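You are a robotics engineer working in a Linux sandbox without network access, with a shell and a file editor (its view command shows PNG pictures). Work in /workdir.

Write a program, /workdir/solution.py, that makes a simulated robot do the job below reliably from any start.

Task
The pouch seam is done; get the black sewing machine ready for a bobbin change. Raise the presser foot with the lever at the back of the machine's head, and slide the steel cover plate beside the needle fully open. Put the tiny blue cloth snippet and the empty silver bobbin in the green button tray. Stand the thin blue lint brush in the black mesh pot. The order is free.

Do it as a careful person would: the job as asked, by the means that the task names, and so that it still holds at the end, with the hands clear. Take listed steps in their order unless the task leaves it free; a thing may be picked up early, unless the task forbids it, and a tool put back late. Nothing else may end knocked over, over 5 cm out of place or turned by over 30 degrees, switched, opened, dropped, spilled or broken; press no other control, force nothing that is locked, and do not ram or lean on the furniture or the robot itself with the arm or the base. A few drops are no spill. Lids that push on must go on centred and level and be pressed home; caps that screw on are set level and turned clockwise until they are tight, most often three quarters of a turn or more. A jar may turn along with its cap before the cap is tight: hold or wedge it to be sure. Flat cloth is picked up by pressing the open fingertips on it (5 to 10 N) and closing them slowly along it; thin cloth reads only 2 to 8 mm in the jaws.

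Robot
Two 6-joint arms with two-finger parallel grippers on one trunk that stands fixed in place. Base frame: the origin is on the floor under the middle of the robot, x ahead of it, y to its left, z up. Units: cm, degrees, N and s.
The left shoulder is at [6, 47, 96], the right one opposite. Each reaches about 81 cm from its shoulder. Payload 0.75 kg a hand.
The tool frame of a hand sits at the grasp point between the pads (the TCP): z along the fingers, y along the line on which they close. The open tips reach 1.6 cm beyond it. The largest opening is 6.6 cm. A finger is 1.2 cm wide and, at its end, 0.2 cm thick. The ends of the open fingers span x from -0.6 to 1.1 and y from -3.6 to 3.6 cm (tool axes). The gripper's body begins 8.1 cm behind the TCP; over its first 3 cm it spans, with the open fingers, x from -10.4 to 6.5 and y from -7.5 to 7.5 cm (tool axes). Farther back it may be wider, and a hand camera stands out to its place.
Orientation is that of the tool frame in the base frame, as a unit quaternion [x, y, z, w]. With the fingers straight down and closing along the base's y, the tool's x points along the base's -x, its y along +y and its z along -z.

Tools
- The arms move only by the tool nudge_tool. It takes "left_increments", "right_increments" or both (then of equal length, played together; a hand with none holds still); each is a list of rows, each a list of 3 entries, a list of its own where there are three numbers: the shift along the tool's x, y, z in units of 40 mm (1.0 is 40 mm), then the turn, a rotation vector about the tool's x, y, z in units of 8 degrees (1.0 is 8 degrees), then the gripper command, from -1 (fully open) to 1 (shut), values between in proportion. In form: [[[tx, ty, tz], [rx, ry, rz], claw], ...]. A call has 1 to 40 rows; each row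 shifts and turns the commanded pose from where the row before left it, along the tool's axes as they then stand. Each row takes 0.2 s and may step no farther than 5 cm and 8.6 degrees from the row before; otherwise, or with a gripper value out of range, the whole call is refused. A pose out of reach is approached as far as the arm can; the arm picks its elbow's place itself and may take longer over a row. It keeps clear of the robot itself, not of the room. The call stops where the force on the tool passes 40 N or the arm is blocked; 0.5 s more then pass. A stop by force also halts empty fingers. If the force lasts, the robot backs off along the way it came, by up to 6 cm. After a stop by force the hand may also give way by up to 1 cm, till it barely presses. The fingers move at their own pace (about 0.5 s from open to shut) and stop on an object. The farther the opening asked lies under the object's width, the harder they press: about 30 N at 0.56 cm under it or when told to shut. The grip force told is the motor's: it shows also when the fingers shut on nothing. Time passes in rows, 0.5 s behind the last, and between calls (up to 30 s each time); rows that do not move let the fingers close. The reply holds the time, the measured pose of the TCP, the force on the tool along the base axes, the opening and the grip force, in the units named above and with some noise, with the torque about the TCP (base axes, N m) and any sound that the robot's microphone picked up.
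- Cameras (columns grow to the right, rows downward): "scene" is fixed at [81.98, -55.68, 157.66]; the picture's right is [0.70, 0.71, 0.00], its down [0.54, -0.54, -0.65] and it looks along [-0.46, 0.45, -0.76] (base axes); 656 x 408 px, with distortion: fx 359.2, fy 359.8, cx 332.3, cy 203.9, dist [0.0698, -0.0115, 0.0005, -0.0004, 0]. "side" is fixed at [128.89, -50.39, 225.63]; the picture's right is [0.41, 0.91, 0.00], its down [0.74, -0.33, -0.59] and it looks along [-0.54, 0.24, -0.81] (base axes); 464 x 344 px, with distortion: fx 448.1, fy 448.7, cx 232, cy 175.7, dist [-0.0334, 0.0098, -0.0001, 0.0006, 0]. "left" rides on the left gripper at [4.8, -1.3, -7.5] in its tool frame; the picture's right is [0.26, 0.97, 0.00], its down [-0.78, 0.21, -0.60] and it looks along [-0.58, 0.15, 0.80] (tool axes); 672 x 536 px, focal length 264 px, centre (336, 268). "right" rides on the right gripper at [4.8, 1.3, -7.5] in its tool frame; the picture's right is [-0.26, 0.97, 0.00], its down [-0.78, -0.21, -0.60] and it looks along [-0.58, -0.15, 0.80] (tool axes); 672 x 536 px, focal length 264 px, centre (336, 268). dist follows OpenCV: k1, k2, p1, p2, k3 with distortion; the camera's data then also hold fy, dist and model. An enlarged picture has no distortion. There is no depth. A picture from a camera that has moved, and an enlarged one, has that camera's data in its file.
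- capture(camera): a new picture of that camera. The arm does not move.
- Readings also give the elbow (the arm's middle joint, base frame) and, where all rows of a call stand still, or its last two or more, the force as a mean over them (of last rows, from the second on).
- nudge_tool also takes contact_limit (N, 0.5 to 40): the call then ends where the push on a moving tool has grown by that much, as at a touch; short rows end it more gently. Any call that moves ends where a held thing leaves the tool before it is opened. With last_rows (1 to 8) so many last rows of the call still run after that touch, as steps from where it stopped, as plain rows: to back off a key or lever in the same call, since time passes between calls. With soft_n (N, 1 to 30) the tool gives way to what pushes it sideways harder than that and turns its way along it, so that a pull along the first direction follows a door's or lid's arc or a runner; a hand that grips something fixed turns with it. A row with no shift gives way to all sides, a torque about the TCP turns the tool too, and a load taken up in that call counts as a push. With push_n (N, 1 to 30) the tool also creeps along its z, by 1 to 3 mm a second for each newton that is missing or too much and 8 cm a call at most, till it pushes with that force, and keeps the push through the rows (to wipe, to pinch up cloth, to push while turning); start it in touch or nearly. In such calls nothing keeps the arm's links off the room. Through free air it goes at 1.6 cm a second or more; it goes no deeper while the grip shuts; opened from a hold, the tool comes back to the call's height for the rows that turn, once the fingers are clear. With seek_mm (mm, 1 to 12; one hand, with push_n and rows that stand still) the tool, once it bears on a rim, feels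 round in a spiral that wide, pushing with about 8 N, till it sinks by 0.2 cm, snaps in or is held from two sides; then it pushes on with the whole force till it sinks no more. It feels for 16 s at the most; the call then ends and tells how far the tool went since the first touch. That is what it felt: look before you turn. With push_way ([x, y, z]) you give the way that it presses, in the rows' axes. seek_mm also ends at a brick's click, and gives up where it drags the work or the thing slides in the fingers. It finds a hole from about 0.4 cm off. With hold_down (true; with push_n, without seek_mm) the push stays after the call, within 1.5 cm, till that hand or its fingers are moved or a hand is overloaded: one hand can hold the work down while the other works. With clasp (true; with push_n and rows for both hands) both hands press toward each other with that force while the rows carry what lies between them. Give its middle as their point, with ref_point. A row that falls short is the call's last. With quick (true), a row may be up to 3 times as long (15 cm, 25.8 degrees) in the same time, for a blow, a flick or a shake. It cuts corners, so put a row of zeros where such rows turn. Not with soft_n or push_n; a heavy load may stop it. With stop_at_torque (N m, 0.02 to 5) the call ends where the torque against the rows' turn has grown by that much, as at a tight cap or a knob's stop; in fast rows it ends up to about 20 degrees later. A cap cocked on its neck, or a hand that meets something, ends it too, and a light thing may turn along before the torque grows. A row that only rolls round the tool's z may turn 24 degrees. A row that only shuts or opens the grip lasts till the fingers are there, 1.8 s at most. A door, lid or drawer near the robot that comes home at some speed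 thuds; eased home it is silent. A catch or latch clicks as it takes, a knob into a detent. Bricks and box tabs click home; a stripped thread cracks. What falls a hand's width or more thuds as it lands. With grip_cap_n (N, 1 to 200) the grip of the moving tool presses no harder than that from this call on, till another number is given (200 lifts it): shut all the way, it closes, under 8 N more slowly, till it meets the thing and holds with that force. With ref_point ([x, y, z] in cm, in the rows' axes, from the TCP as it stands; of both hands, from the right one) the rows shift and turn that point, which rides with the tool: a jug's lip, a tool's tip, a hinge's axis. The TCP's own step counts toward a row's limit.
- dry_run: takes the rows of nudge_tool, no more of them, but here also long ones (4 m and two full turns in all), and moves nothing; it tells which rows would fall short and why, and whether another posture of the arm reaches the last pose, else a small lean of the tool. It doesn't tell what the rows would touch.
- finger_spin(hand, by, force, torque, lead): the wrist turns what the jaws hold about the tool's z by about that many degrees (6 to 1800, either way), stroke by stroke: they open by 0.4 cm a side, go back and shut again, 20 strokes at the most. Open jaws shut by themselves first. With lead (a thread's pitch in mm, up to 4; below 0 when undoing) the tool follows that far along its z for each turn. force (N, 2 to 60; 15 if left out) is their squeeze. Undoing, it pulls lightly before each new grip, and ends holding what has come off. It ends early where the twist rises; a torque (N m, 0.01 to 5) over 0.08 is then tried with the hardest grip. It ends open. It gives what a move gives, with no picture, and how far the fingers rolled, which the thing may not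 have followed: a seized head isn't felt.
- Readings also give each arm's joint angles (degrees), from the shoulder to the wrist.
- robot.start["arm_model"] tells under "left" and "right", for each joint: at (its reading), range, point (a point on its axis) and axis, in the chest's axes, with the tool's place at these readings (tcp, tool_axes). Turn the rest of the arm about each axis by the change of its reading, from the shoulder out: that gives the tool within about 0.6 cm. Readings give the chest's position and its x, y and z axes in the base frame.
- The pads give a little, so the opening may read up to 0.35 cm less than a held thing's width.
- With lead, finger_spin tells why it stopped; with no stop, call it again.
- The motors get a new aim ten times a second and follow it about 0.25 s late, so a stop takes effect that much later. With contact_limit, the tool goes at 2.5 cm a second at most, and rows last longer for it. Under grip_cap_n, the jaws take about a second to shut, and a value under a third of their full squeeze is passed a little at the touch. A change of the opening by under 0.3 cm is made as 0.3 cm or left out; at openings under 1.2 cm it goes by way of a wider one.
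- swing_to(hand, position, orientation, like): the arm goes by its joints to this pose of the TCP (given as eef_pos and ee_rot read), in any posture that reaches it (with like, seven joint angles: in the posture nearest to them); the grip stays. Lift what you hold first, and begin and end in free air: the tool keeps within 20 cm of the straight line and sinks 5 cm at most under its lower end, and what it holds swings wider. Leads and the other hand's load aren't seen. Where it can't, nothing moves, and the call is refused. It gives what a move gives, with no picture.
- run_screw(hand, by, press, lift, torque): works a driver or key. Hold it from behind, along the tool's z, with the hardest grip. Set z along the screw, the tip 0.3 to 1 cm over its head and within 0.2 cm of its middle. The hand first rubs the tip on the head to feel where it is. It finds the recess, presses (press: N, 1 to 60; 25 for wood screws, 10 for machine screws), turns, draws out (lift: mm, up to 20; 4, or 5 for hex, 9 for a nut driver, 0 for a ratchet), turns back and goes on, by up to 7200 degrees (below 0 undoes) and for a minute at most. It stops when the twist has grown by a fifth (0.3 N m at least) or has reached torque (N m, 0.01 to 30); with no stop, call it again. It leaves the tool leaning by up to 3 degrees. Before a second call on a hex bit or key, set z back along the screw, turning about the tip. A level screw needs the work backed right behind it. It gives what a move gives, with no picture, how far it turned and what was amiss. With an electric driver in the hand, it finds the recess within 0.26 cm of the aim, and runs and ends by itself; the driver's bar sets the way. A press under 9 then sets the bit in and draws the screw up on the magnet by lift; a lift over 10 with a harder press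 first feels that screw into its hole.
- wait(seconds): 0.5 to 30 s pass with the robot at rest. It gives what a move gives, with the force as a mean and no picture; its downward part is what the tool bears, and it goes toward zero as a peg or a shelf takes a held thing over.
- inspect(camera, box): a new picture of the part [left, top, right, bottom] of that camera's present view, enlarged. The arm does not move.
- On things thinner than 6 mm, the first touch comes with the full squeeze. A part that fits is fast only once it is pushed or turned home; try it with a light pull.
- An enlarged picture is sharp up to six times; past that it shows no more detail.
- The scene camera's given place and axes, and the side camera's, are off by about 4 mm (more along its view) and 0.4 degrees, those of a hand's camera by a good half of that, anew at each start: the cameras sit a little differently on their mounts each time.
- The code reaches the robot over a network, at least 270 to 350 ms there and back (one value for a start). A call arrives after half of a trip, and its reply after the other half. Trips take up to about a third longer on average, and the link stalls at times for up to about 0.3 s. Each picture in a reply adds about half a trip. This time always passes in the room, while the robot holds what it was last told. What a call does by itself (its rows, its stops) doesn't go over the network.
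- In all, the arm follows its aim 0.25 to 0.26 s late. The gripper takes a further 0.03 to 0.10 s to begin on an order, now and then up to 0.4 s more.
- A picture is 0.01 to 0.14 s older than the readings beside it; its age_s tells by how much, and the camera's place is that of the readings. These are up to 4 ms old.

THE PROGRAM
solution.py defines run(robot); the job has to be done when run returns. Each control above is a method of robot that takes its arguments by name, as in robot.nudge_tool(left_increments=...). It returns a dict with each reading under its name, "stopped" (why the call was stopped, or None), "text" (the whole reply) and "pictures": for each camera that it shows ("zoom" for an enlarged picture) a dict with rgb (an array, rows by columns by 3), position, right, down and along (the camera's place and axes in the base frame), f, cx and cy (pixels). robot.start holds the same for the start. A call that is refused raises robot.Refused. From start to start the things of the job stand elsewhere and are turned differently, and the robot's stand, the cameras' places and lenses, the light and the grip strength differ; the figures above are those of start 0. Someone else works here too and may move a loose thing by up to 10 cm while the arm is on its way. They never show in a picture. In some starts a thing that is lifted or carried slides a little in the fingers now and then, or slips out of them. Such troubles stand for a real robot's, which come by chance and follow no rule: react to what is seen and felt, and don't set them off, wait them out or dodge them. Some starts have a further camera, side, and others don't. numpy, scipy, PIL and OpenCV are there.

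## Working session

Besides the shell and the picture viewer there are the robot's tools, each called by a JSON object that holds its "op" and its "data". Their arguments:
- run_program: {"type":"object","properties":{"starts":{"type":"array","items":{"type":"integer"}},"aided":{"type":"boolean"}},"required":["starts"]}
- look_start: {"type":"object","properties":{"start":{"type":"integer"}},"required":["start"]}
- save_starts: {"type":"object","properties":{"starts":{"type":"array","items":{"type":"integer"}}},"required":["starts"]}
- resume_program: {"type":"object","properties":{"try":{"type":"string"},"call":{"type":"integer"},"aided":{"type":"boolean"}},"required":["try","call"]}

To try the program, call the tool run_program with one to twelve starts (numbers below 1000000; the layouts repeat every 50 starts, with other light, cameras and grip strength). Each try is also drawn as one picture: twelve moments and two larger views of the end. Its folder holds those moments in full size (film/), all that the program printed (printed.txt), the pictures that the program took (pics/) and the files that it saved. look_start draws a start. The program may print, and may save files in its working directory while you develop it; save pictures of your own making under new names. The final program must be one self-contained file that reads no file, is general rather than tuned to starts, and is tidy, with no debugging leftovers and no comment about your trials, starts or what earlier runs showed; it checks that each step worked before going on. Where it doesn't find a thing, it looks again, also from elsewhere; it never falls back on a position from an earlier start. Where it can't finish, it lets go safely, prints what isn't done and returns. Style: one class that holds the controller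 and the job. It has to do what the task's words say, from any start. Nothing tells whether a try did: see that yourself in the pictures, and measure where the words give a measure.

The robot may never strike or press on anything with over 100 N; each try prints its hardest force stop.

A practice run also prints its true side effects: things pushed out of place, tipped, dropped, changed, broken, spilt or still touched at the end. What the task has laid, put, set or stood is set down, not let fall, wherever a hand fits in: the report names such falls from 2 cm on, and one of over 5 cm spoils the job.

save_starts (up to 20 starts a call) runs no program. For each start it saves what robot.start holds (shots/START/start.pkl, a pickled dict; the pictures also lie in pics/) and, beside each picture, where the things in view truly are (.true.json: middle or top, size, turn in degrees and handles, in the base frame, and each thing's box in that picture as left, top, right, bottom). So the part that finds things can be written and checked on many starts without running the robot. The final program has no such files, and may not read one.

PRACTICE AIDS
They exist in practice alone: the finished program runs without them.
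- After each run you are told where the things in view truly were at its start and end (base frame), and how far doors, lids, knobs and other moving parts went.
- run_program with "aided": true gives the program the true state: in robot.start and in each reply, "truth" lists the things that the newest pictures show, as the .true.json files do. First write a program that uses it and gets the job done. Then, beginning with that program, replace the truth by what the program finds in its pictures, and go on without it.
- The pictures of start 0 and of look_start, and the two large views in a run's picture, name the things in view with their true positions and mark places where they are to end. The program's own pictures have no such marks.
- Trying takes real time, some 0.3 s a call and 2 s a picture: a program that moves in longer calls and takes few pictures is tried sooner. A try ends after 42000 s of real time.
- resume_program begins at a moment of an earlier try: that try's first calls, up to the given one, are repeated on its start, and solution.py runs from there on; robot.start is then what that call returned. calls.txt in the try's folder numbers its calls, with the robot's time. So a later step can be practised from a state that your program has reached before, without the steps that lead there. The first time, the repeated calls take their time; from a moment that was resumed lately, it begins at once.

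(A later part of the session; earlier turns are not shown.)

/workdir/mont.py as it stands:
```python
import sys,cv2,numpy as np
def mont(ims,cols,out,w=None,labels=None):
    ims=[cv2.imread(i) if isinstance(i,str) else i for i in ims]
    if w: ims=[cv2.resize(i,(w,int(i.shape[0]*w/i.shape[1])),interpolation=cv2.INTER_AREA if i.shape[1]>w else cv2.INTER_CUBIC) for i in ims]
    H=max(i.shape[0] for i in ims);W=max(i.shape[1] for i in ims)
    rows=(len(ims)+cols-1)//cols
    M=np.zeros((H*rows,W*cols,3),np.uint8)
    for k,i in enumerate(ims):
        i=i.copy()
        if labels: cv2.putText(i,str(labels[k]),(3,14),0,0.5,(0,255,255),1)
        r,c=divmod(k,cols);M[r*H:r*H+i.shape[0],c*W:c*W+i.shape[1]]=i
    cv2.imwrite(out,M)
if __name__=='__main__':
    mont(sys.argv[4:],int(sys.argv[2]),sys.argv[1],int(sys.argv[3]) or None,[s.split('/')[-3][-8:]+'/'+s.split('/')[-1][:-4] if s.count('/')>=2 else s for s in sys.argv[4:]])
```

View /workdir/v/a.png

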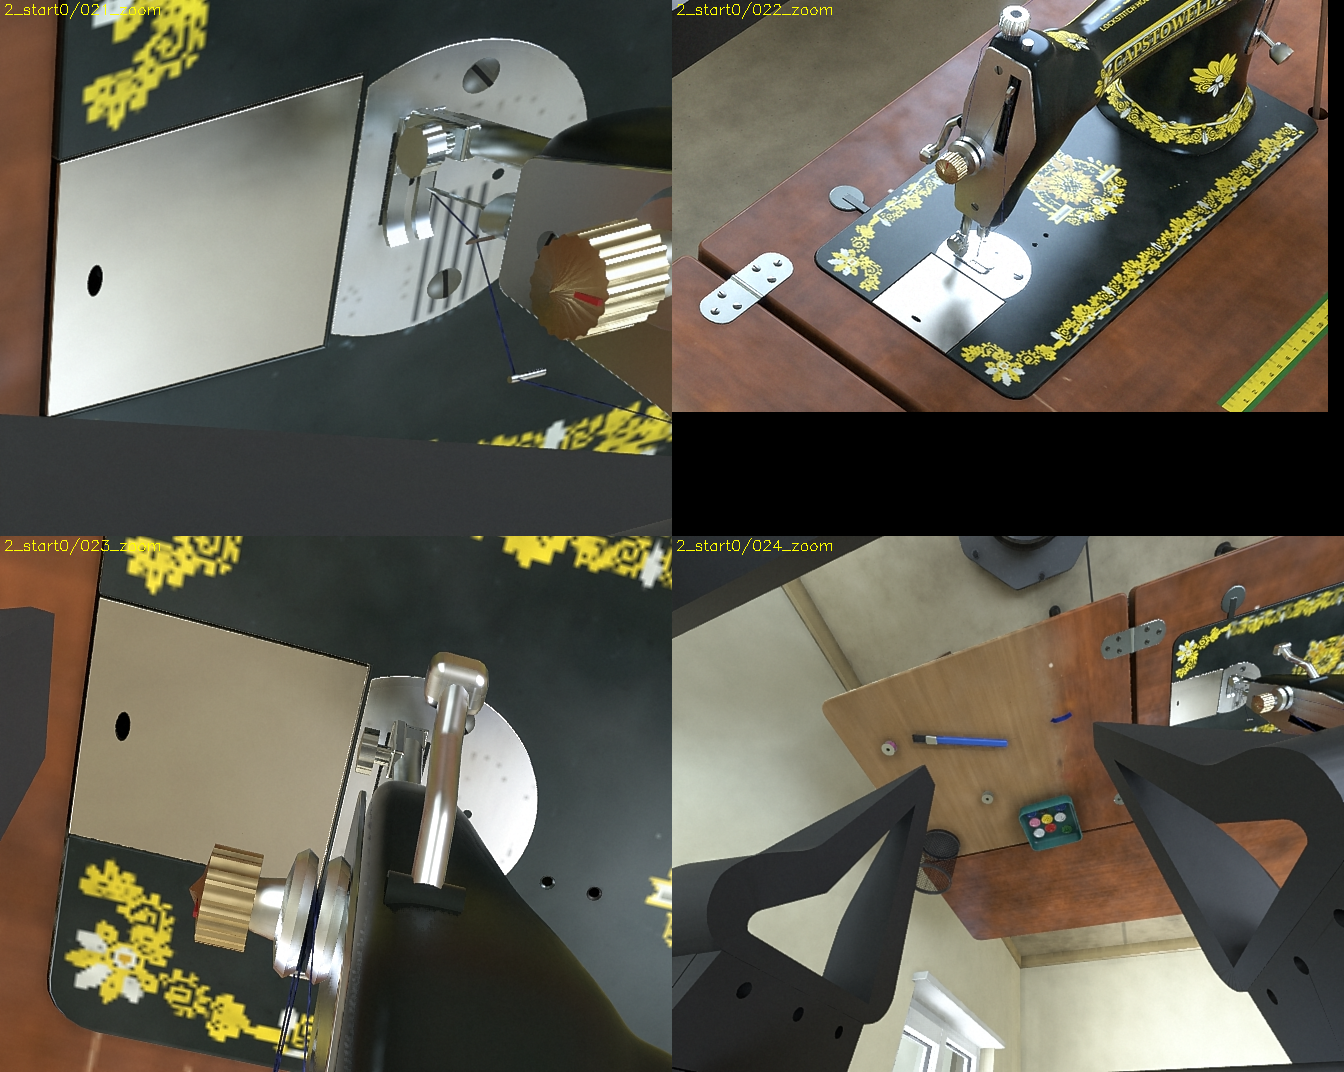

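```bash
cd /workdir; cat > dev.py <<'E'
import numpy as np, pickle, os, cv2
from scipy.spatial.transform import Rotation as Ro
np.set_printoptions(precision=2,suppress=True,linewidth=200)
def unit(v):
    v=np.array(v,float);return v/np.linalg.norm(v)
def frame(z,y):
    z=unit(z);y=np.array(y,float);y=unit(y-z*(y@z));return np.array([np.cross(y,z),y,z]).T
def down(az=0,tilt=0,yaw=None):
    "fingers lean by tilt toward azimuth az; yaw = heading of tool -x"
    yaw=az if yaw is None else yaw
    R=Ro.from_euler('z',yaw,degrees=True).as_matrix()@np.diag([-1.,1,-1])
    a=np.radians(az)
    return Ro.from_rotvec(np.radians(tilt)*np.array([np.sin(a),-np.cos(a),0])).as_matrix()@R
def ik(side,p,R):
    s=np.array([6,47 if side=='left' else -47,96.])
    w=np.array(p)-20*R[:,2]-s
    az=np.arctan2(w[1],w[0]);r=np.hypot(w[0],w[1]);d=np.linalg.norm(w)
    a,b=30.59,30.0
    c=(a*a+d*d-b*b)/(2*a*d)
    if abs(c)>1: return dict(d=d)
    e=np.arctan2(w[2],r)+np.arccos(c)
    el=a*np.array([np.cos(e)*np.cos(az),np.cos(e)*np.sin(az),np.sin(e)])
    f=unit(w-el);n=np.array([-np.sin(az),np.cos(az),0]);u=np.cross(f,n)
    z=R[:,2];pitch=np.degrees(np.arccos(np.clip(z@f,-1,1)))
    roll=np.degrees(np.arctan2(z@n,-z@u))
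    ax=unit(np.cross(f,z));wr=np.degrees(np.arctan2(np.cross(ax,R[:,1])@z,ax@R[:,1]))
    return dict(d=round(d,1),wrist=w+s,az=round(np.degrees(az)),pitch=round(pitch),roll=round(roll),wr=round(wr))
class Dev:
    def __init__(s,robot):
        s.r=robot;s.last=robot.start;s.g={h:1-2*robot.start[h+'_gripper_width']/6.6 for h in('left','right')};s.log=[]
        for h in s.g: s.g[h]=float(np.clip(s.g[h],-1,1))
    def pose(s,h):
        return np.array(s.last[h+'_eef_pos']),Ro.from_quat(s.last[h+'_ee_rot']).as_matrix()
    def rows(s,h,way,step=3.,turn=7.):
        p,R=s.pose(h);rows=[]
        for P,Q in way:
            P=np.array(P,float);Q=R if Q is None else Q
            rv=Ro.from_matrix(R.T@Q).as_rotvec()
            n=int(max(1,np.ceil(np.linalg.norm(P-p)/step),np.ceil(np.degrees(np.linalg.norm(rv))/turn)))
            for i in range(n):
                Ri=R@Ro.from_rotvec(rv*i/n).as_matrix()
                rows.append([(Ri.T@(P-p)/n/4).tolist(),(np.degrees(rv)/n/8).tolist(),s.g[h]])
            p,R=P,Q
        return rows
    def send(s,h,rows,**k):
        for i in range(0,len(rows),40):
            s.last=s.r.nudge_tool(**{h+'_increments':rows[i:i+40]},**k)
            if s.last['stopped']:
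                print('STOP',s.last['stopped']);break
        return s.last
    def go(s,h,p,R=None,step=3.,fix=0,**k):
        R=s.pose(h)[1] if R is None else R
        s.send(h,s.rows(h,[(p,R)],step),**k)
        for i in range(fix):
            if s.last['stopped']:break
            s.send(h,s.rows(h,[(p,R)],step),**k)
        return s.last
    def grip(s,h,w,**k):
        s.g[h]=1-2*w/6.6
        return s.send(h,[[[0,0,0],[0,0,0],s.g[h]]],**k)
    def say(s,h,t=''):
        l=s.last;print(t,'t',l['clock'],'p',l[h+'_eef_pos'],'F',l[h+'_force'],'T',l[h+'_wrist_torque'],'w',l[h+'_gripper_width'],l[h+'_finger_force'],'q',l[h+'_joint angles'])
    def keep(s,r,cam,pic,tag):
        d={k:v for k,v in s.last.items() if k not in('pictures','text','truth')}
        s.log.append(dict(cam=cam,pic=pic,read=d,tag=tag,truth=r.get('truth')));return pic
    def cap(s,cam,tag=''):
        r=s.r.capture(camera=cam);return s.keep(r,cam,r['pictures'][cam],tag)
    def zoom(s,cam,box,tag=''):
        r=s.r.inspect(camera=cam,box=[int(b) for b in box]);return s.keep(r,cam,r['pictures']['zoom'],tag)
    def zoom_at(s,cam,P,z,tag=''):
        if cam in('left','right'):
            p,R=s.pose(cam);sg=1 if cam=='right' else -1
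            c=p+R@[4.8,1.3*sg,-7.5];A=R@np.array([[-.26*sg,.97,0],[-.78,-.21*sg,-.6],[-.58,-.15*sg,.8]]).T
            q=(np.array(P)-c)@A;u=q[:2]/q[2]*263.6+[336,268];W,H=672,536
        else:
            c=s.r.start['pictures'][cam];q=(np.array(P)-c['position'])@np.array([c['right'],c['down'],c['along']]).T
            u=q[:2]/q[2]*c['f']+[c['cx'],c['cy']];H,W=c['rgb'].shape[:2]
        w,h=W/z,H/z;l=np.clip(u[0]-w/2,0,W-w);t=np.clip(u[1]-h/2,0,H-h)
        return s.zoom(cam,[l,t,l+w,t+h],tag)
    def thing(s,n):
        for src in (s.last,s.r.start):
            for t in src.get('truth',[]):
                if t['name']==n:return t
    def save(s):
        pickle.dump(dict(log=s.log,start=s.r.start),open('log.pkl','wb'))
E
cat > solution.py <<'E'
import sys; sys.path.insert(0,'/workdir')
from dev import *
def run(robot):
    d=Dev(robot)
    M=np.array(d.thing('slide plate')['centre']); M[2]=0   # machine origin
    h='right'
    d.go('left',[28,32,112],down(-35))
    d.go(h,[25,-35,112],down(30))
    for P in ([0,0],[0,20],[-5,-15],[12,-15],[-5,-30],[12,-30],[-5,-45],[12,-45]):
        d.zoom_at('scene',M+[*P,76],4,'map')
    poses=[([-10,-35,100],down(30)),([-5,-30,95],down(30,0,0)),([-5,-30,95],down(30,0,60)),([-5,-30,95],down(30,0,100)),([-5,-30,95],down(30,0,-40)),
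      ([5,-25,92],down(30,20)),([5,-25,84],down(30,20)),([12,-20,84],down(35,35)),([12,-20,95],down(35,35)),
      ([-3,-18,88],down(45,0)),([-3,-18,80],down(45,0)),([-3,-12,85],down(70,20)),([-3,-10,85],down(90,40)),([0,-5,80],down(90,40)),([-6,-4,83],down(90,40)),([-8,-1,84],down(60,45)),([-9,3,85],down(30,40)),([-9,5,85],down(0,35))]
    for p,R in poses:
        d.go(h,M+p,R,fix=1);d.say(h,p);print(ik(h,M+p,R))
        d.cap(h,'pose')
        if p[1]>-12: d.zoom_at(h,M+[-4,4.7,84],2.2,'lever')
    d.cap('scene')
    d.go(h,M+[-10,-15,95],down(40,10))
    d.save()
E
```

```text
(no output)
```

{"op": "run_program", "data": {"starts": [0], "aided": true}}

```text
start 0: the program ran to its end; ended at 83 s after 72 calls; force stops 0; side effects: none; picture: runs/003_start0/film.png
truly, at the start (base frame, cm): presser foot lever middle [39.9, 15.3, 83.9], turned to -0.0 degrees (shut 0.0, open 80.0); slide plate middle [45.0, 10.6, 75.9], slid to 0.0 (shut 0.0, open 5.2); cloth snippet middle [42.2, -7.9, 76.0], its own corners [[42.8, -8.7, 75.8], [42.5, -6.6, 75.8], [41.7, -6.5, 76.0], [41.8, -9.0, 76.2]], 100% lying open; button tray middle [61.1, -13.5, 77.1], turned 4.0 degrees; empty bobbin middle [52.5, -23.2, 76.4], turned 135.0 degrees; lint brush middle [41.2, -23.8, 76.2], turned -110.0 degrees; pen pot middle [61.2, -36.8, 80.7], turned -178.0 degrees; foot pressure screw middle [43.2, 15.4, 95.6], turned to 0.0 degrees (shut -180.0, open 180.0); thread take-up lever middle [45.0, 13.7, 92.0], slid to -0.0 (shut -3.5, open 1.2); thread tension dial middle [43.1, 12.8, 86.1], turned to 0.0 degrees (shut -120.0, open 120.0); needle bar middle [44.6, 15.1, 86.5], slid to 0.77 (shut -0.3, open 2.9); presser foot middle [43.4, 15.0, 81.6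], slid to -0.0 (shut 0.0, open 1.0); navy thread spool middle [45.0, 36.8, 96.8], turned 90.0 degrees; bobbin winder lever middle [41.9, 41.2, 95.4], turned to 0.0 degrees (shut 0.0, open 50.0); winder spindle middle [46.2, 40.8, 95.0], turned to 0.0 degrees (shut 0.0, open 360.0); hand wheel middle [45.0, 46.9, 90.3], turned to -0.0 degrees (shut 0.0, open 360.0)
truly, at the end (base frame, cm): presser foot lever middle [39.9, 15.3, 83.9], turned to -0.0 degrees (shut 0.0, open 80.0); slide plate middle [45.0, 10.6, 75.9], slid to 0.0 (shut 0.0, open 5.2); cloth snippet middle [42.2, -7.9, 76.0], its own corners [[42.8, -8.7, 75.8], [42.5, -6.6, 75.8], [41.7, -6.5, 76.0], [41.8, -9.0, 76.2]], 100% lying open; button tray middle [61.1, -13.5, 77.1], turned 4.0 degrees; empty bobbin middle [52.5, -23.2, 76.4], turned 135.0 degrees; lint brush middle [41.2, -23.8, 76.2], turned -110.0 degrees; pen pot middle [61.2, -36.8, 80.7], turned -178.0 degrees; thread tension dial middle [43.1, 12.8, 86.1], turned to 0.0 degrees (shut -120.0, open 120.0); thread take-up lever middle [45.0, 13.7, 92.0], slid to -0.0 (shut -3.5, open 1.2); foot pressure screw middle [43.2, 15.4, 95.6], turned to 0.0 degrees (shut -180.0, open 180.0); needle bar middle [44.6, 15.1, 86.5], slid to 0.77 (shut -0.3, open 2.9); navy thread spool middle [45.0, 36.8, 96.8], turned 90.0 degrees; bobbin winder lever middle [41.9, 41.2, 95.4], turned to 0.0 degrees (shut 0.0, open 50.0); presser foot middle [43.4, 15.0, 81.6], slid to -0.0 (shut 0.0, open 1.0); winder spindle middle [46.2, 40.8, 95.0], turned to 0.0 degrees (shut 0.0, open 360.0); table leaf middle [47.9, -20.1, 74.9], turned to -0.0 degrees (shut 0.0, open 119.0)
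truly, parts that move: presser foot lever turns from 0 (shut) to 80 (open) degrees: -0 at the start, -0 to -0 on the way, -0 at the end; slide plate slides from 0 (shut) to 52 (open) mm: 0 at the start, 0 to 0 on the way, 0 at the end; foot pressure screw turns from -180 (shut) to 180 (open) degrees: 0 at the start, 0 to 0 on the way, 0 at the end; thread take-up lever slides from -35 (shut) to 12 (open) mm: -0 at the start, -0 to -0 on the way, -0 at the end; thread tension dial turns from -120 (shut) to 120 (open) degrees: 0 at the start, 0 to 0 on the way, 0 at the end; needle bar slides from -3 (shut) to 29 (open) mm: 7.7 at the start, 7.7 to 7.7 on the way, 7.7 at the end; presser foot slides from 0 (shut) to 10 (open) mm: -0 at the start, -0 to -0 on the way, -0 at the end; bobbin winder lever turns from 0 (shut) to 50 (open) degrees: 0 at the start, 0 to 0 on the way, 0 at the end
1), 'wrist': array([ 47.6 , -15.98, 100.38]), 'az': 37, 'pitch': 29, 'roll': -2, 'wr': 3}
[12, -20, 95] t 45.2 p [57.02, -9.44, 95.18] F [-1.7, -0.9, -9.2] T [0.16, -0.32, -0.02] w 6.6 0.1 q [36.6, 35.9, 0.0, 64.1, -1.2, 45.2, 2.0]
{'d': np.float64(54.1), 'wrist': array([ 47.6 , -15.98, 111.38]), 'az': 37, 'pitch': 45, 'roll': -1, 'wr': 2}
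[-3, -18, 88] t 49.1 p [41.88, -7.46, 88.06] F [-16.5, -19.0, -1.9] T [0.17, -0.31, 0.01] w 6.6 0.0 q [47.8, 41.0, 0.0, 61.8, -0.1, 77.3, 3.0]
{'d': np.float64(54.8), 'wrist': array([ 42. ,  -7.4, 108. ]), 'az': 48, 'pitch': 77, 'roll': 0, 'wr': 3}
[-3, -18, 80] t 52.3 p [41.89, -7.5, 79.49] F [6.7, 7.7, 3.0] T [-0.33, 0.18, 0.02] w 6.6 0.1 q [47.7, 47.5, 0.0, 67.0, 0.1, 65.8, 2.6]
{'d': np.float64(53.7), 'wrist': array([ 42. ,  -7.4, 100. ]), 'az': 48, 'pitch': 66, 'roll': 0, 'wr': 3}
[-3, -12, 85] t 55.8 p [41.86, -1.51, 84.79] F [8.0, 7.5, -6.4] T [0.0, -0.17, 0.03] w 6.6 0.1 q [49.3, 40.1, 0.0, 72.5, 9.3, 49.3, -26.1]
{'d': np.float64(52.2), 'wrist': array([ 39.66,  -7.83, 103.79]), 'az': 49, 'pitch': 49, 'roll': 9, 'wr': -26}
[-3, -10, 85] t 59.4 p [42.02, 0.7, 86.2] F [4.3, 3.7, 4.7] T [-0.17, 0.21, 0.27] w 6.6 0.1 q [44.0, 38.9, 0.0, 79.6, 46.3, 40.0, -77.1]
{'d': np.float64(50.2), 'wrist': array([ 42.  , -12.26, 100.32]), 'az': 44, 'pitch': 40, 'roll': 46, 'wr': -77}
[0, -5, 80] t 63.0 p [45.12, 5.61, 79.86] F [-18.5, -18.3, 5.0] T [0.07, -0.3, -0.2] w 6.6 0.1 q [45.5, 56.9, 0.0, 57.1, 41.4, 43.1, -69.8]
{'d': np.float64(55.7), 'wrist': array([45.  , -7.26, 95.32]), 'az': 46, 'pitch': 43, 'roll': 41, 'wr': -70}
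[-6, -4, 83] t 66.6 p [38.97, 6.68, 82.97] F [9.5, 14.4, -8.8] T [0.21, -0.24, -0.24] w 6.6 0.1 q [51.1, 46.9, 0.0, 70.6, 41.6, 37.4, -66.9]
{'d': np.float64(52.5), 'wrist': array([39.  , -6.26, 98.32]), 'az': 51, 'pitch': 37, 'roll': 42, 'wr': -68}
[-8, -1, 84] t 70.7 p [36.89, 9.58, 83.96] F [9.9, 21.7, -7.7] T [-0.4, 0.13, 0.0] w 6.6 0.0 q [61.7, 43.0, 0.0, 78.8, -5.3, 13.1, 5.9]
{'d': np.float64(50.4), 'wrist': array([29.93, -2.65, 98.14]), 'az': 62, 'pitch': 13, 'roll': -5, 'wr': 6}
[-9, 3, 85] t 75.0 p [35.94, 13.6, 85.15] F [-8.9, -29.4, 2.0] T [0.23, -0.11, 0.2] w 6.6 0.0 q [70.9, 56.3, 0.0, 47.7, -34.2, 49.0, 57.8]
{'d': np.float64(57.5), 'wrist': array([ 24.87,   7.17, 100.32]), 'az': 71, 'pitch': 49, 'roll': -34, 'wr': 57}
[-9, 5, 85] t 78.8 p [35.85, 14.36, 84.96] F [1.2, 2.5, 2.4] T [0.01, -0.02, 0.02] w 6.6 0.0 q [72.4, 70.9, 0.0, 18.0, -32.1, 69.8, 60.6]
{'d': np.float64(65.50604076641778)}
```

```bash
cd /workdir; cat > show.py <<'E'
import sys,pickle,cv2,numpy as np
from mont import mont
run,tag,cols,w=sys.argv[1],sys.argv[2],int(sys.argv[3]),int(sys.argv[4])
L=pickle.load(open(f'runs/{run}/log.pkl','rb'))['log']
sel=[(i,e) for i,e in enumerate(L) if any(e['tag'].startswith(t) for t in tag.split(',')) or tag=='all']
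if len(sys.argv)>5: sel=sel[int(sys.argv[5]):int(sys.argv[6])]
mont([e['pic']['rgb'][...,::-1].copy() for i,e in sel],cols,'v/a.png',w or None,[f"{i} {e['tag']}" for i,e in sel])
E
python3 show.py 003_start0 lever 3 0; cp v/a.png v/b.png; python3 show.py 003_start0 pose 5 400; cp v/a.png v/c.png;  python3 show.py 003_start0 map 3 0
```

```text
(no output)
```

View /workdir/v/b.png

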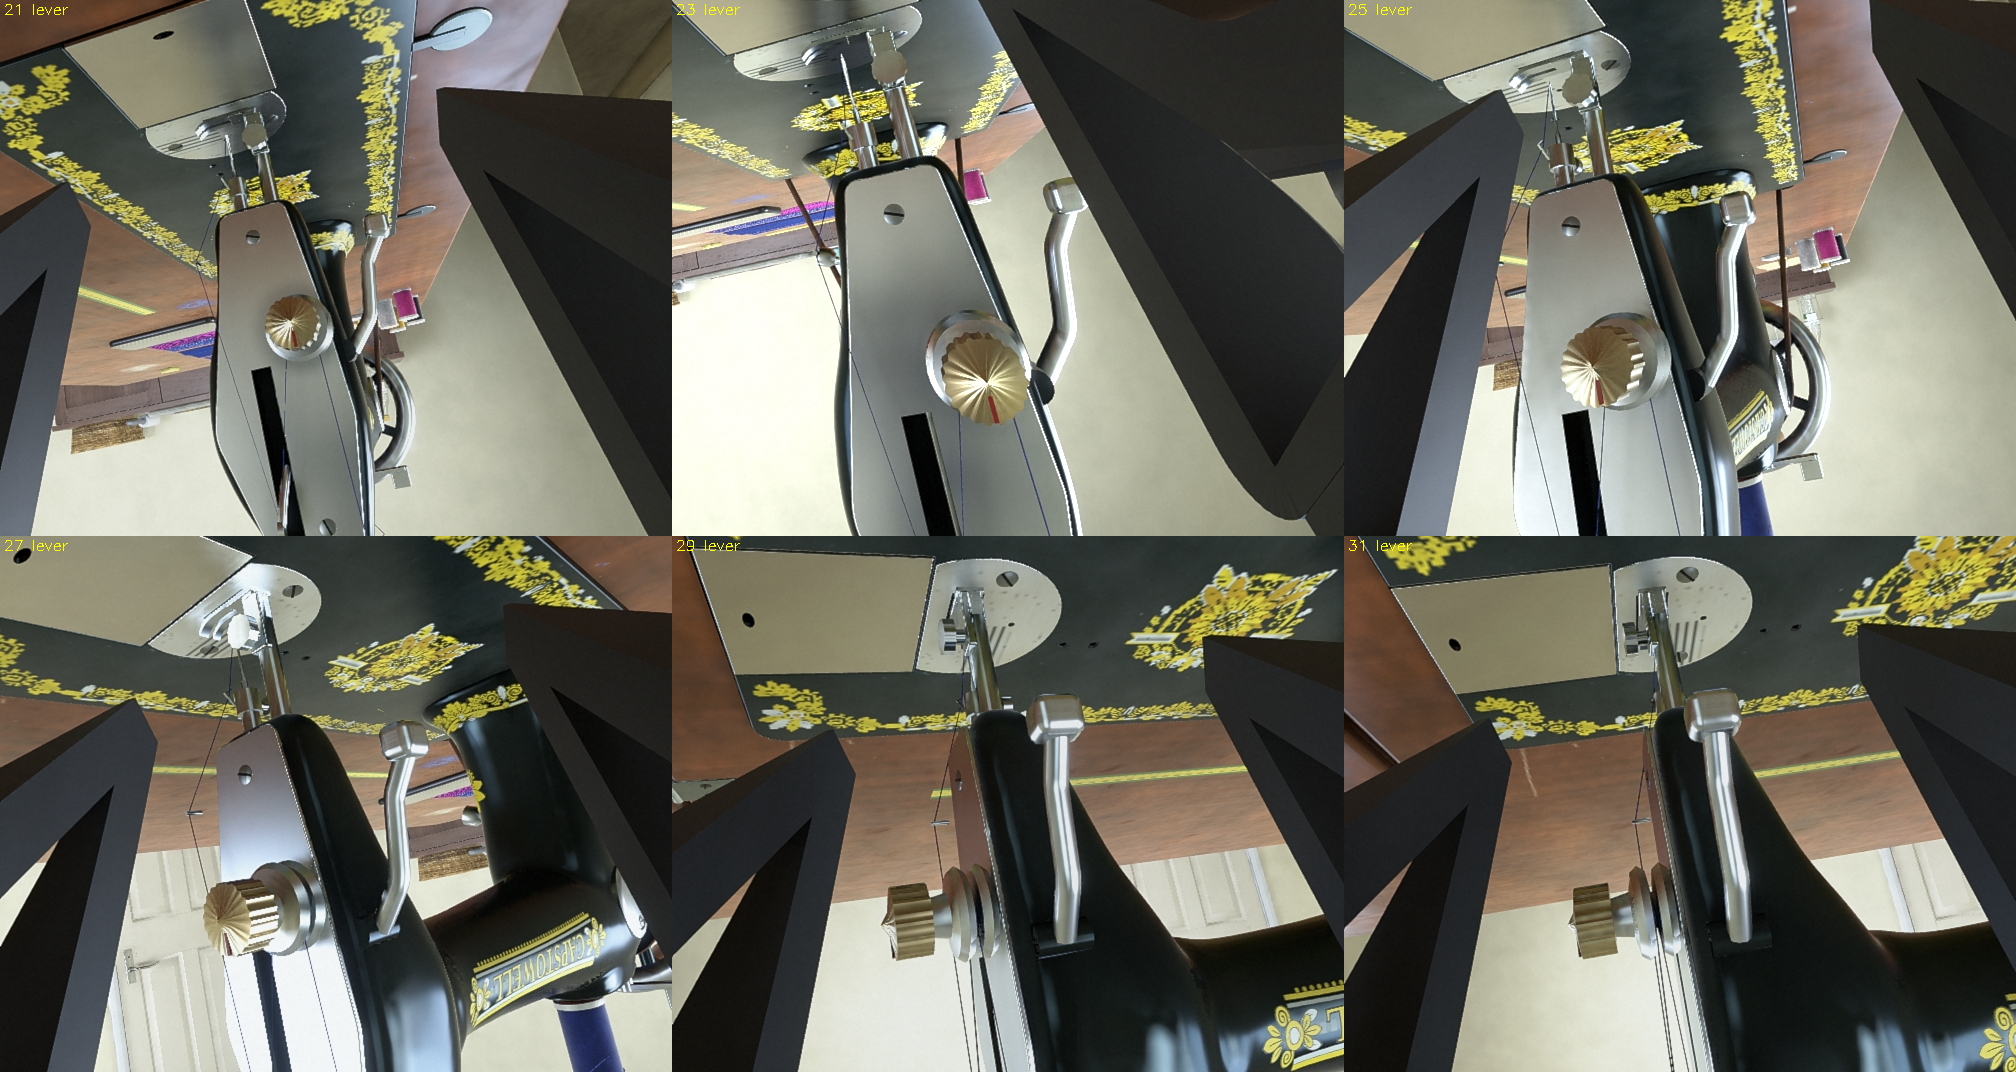

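View /workdir/v/c.png

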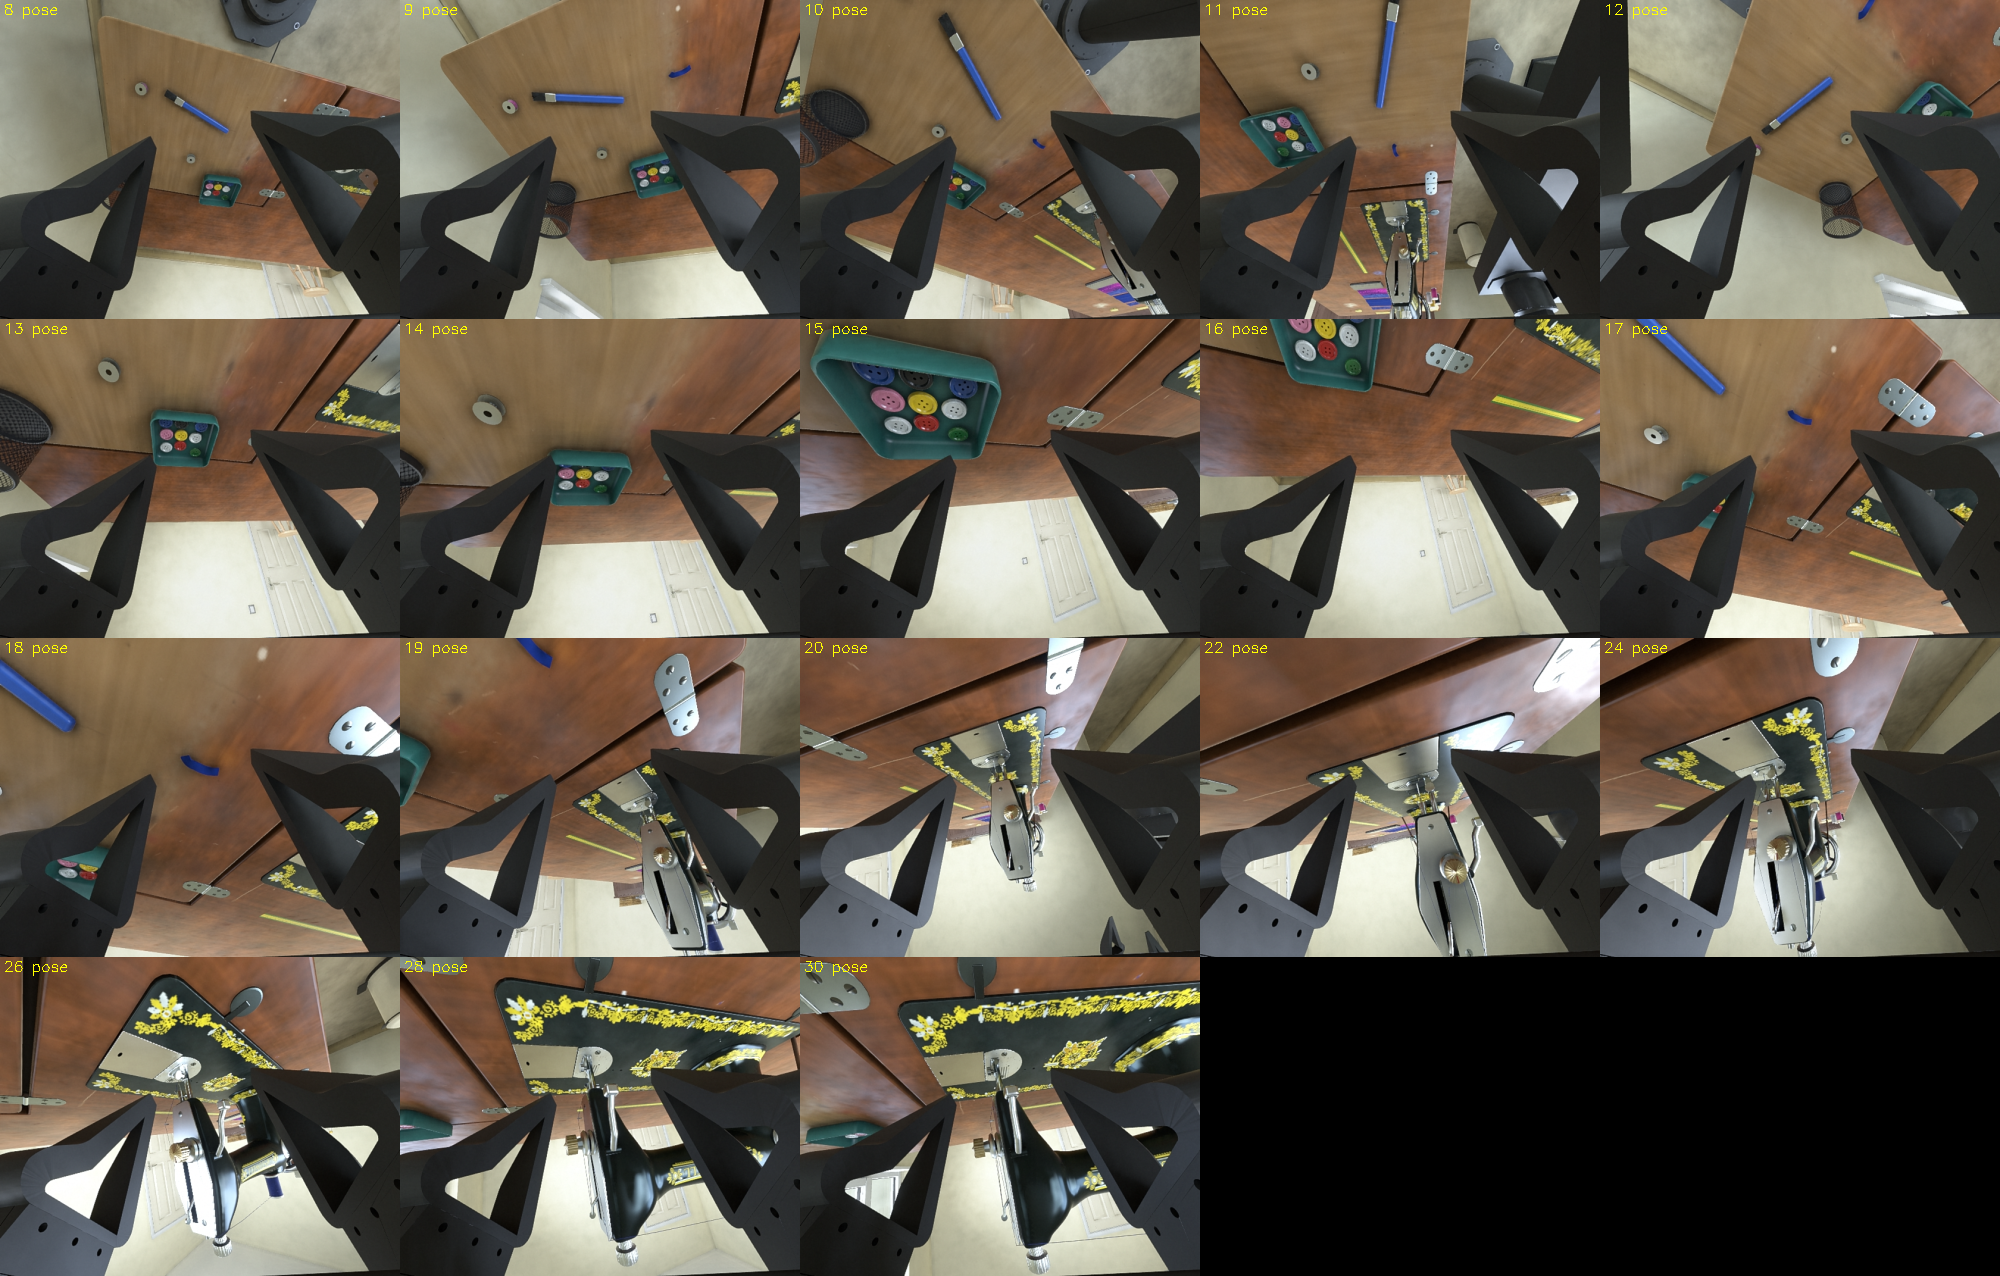

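View /workdir/v/a.png

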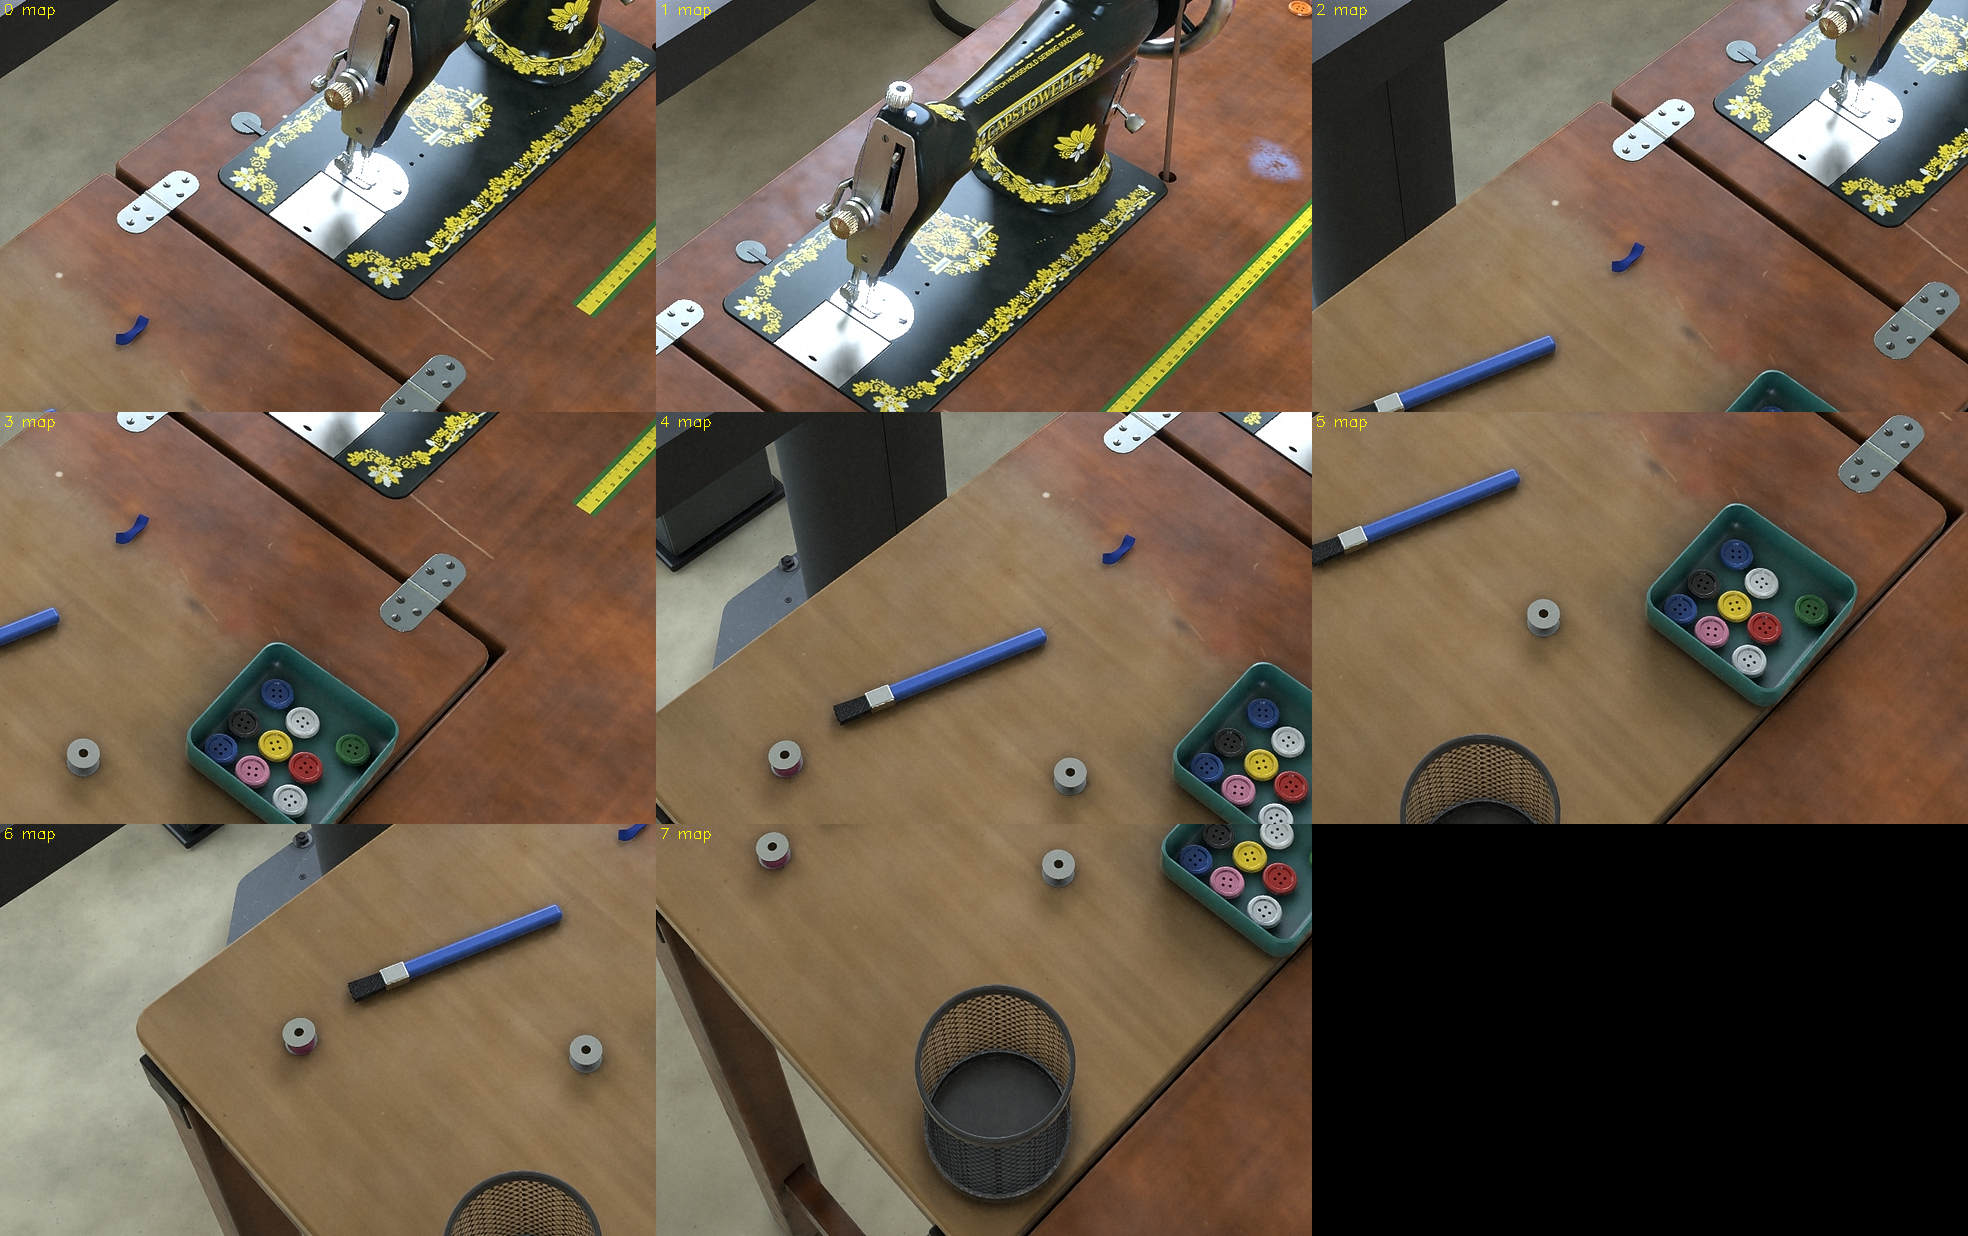

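```bash
cd /workdir; cat > rect.py <<'E'
import numpy as np,cv2,pickle
from scipy.spatial.transform import Rotation as Ro
np.set_printoptions(precision=2,suppress=True,linewidth=200)
def axes(p):
    U,_,V=np.linalg.svd(np.array([p['right'],p['down'],p['along']]).T);return U@V
def Kof(p): return np.array([[p['f'],0,p['cx']],[0,p.get('fy',p['f']),p['cy']],[0,0,1]])
def Hof(K,C,A,z,x0,y0,res):
    # map pixel (col=y,row=x) -> image
    G=np.array([[0,res,x0-C[0]],[res,0,y0-C[1]],[0,0,z-C[2]]])
    return K@A.T@G
def rect(p,z,x0,y0,w,h,res,C=None,A=None):
    C=p['position'] if C is None else C;A=axes(p) if A is None else A
    H=Hof(Kof(p),C,A,z,x0,y0,res)
    c,r=np.meshgrid(np.arange(w),np.arange(h));q=np.stack([c,r,np.ones_like(c)],-1)@H.T
    u=(q[...,:2]/np.maximum(q[...,2:],1e-3)).astype(np.float32)
    im=cv2.remap(p['rgb'],u[...,0],u[...,1],cv2.INTER_LINEAR)
    hh,ww=p['rgb'].shape[:2]
    ok=(q[...,2]>0)&(u[...,0]>1)&(u[...,0]<ww-2)&(u[...,1]>1)&(u[...,1]<hh-2)
    return im,ok,u
if __name__=='__main__':
    L=pickle.load(open('runs/003_start0/log.pkl','rb'))['log']
    M=np.zeros((600,1000,3),np.uint8)
    for e in L[:8]:
        im,ok,u=rect(e['pic'],75.8,20,-50,1000,600,.1);M[ok]=im[ok]
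    g=cv2.cvtColor(M,cv2.COLOR_RGB2GRAY).astype(np.float32);g=np.log(g+5)
    hp=cv2.GaussianBlur(g,(0,0),1)-cv2.GaussianBlur(g,(0,0),8)
    out=[M[...,::-1],np.repeat(np.clip(128+hp*1500,0,255).astype(np.uint8)[...,None],3,2)]
    for i in (9,13):
        im,ok,u=rect(L[i]['pic'],75.8,20,-50,1000,600,.1)
        g=np.log(cv2.cvtColor(im,cv2.COLOR_RGB2GRAY).astype(np.float32)+5)
        hp=cv2.GaussianBlur(g,(0,0),1)-cv2.GaussianBlur(g,(0,0),8)
        out+=[im[...,::-1],np.repeat(np.clip(128+hp*1500,0,255).astype(np.uint8)[...,None],3,2)]
    from mont import mont
    mont([o.copy() for o in out],2,'v/a.png')
E
python3 rect.py
```

```text
(no output)
```

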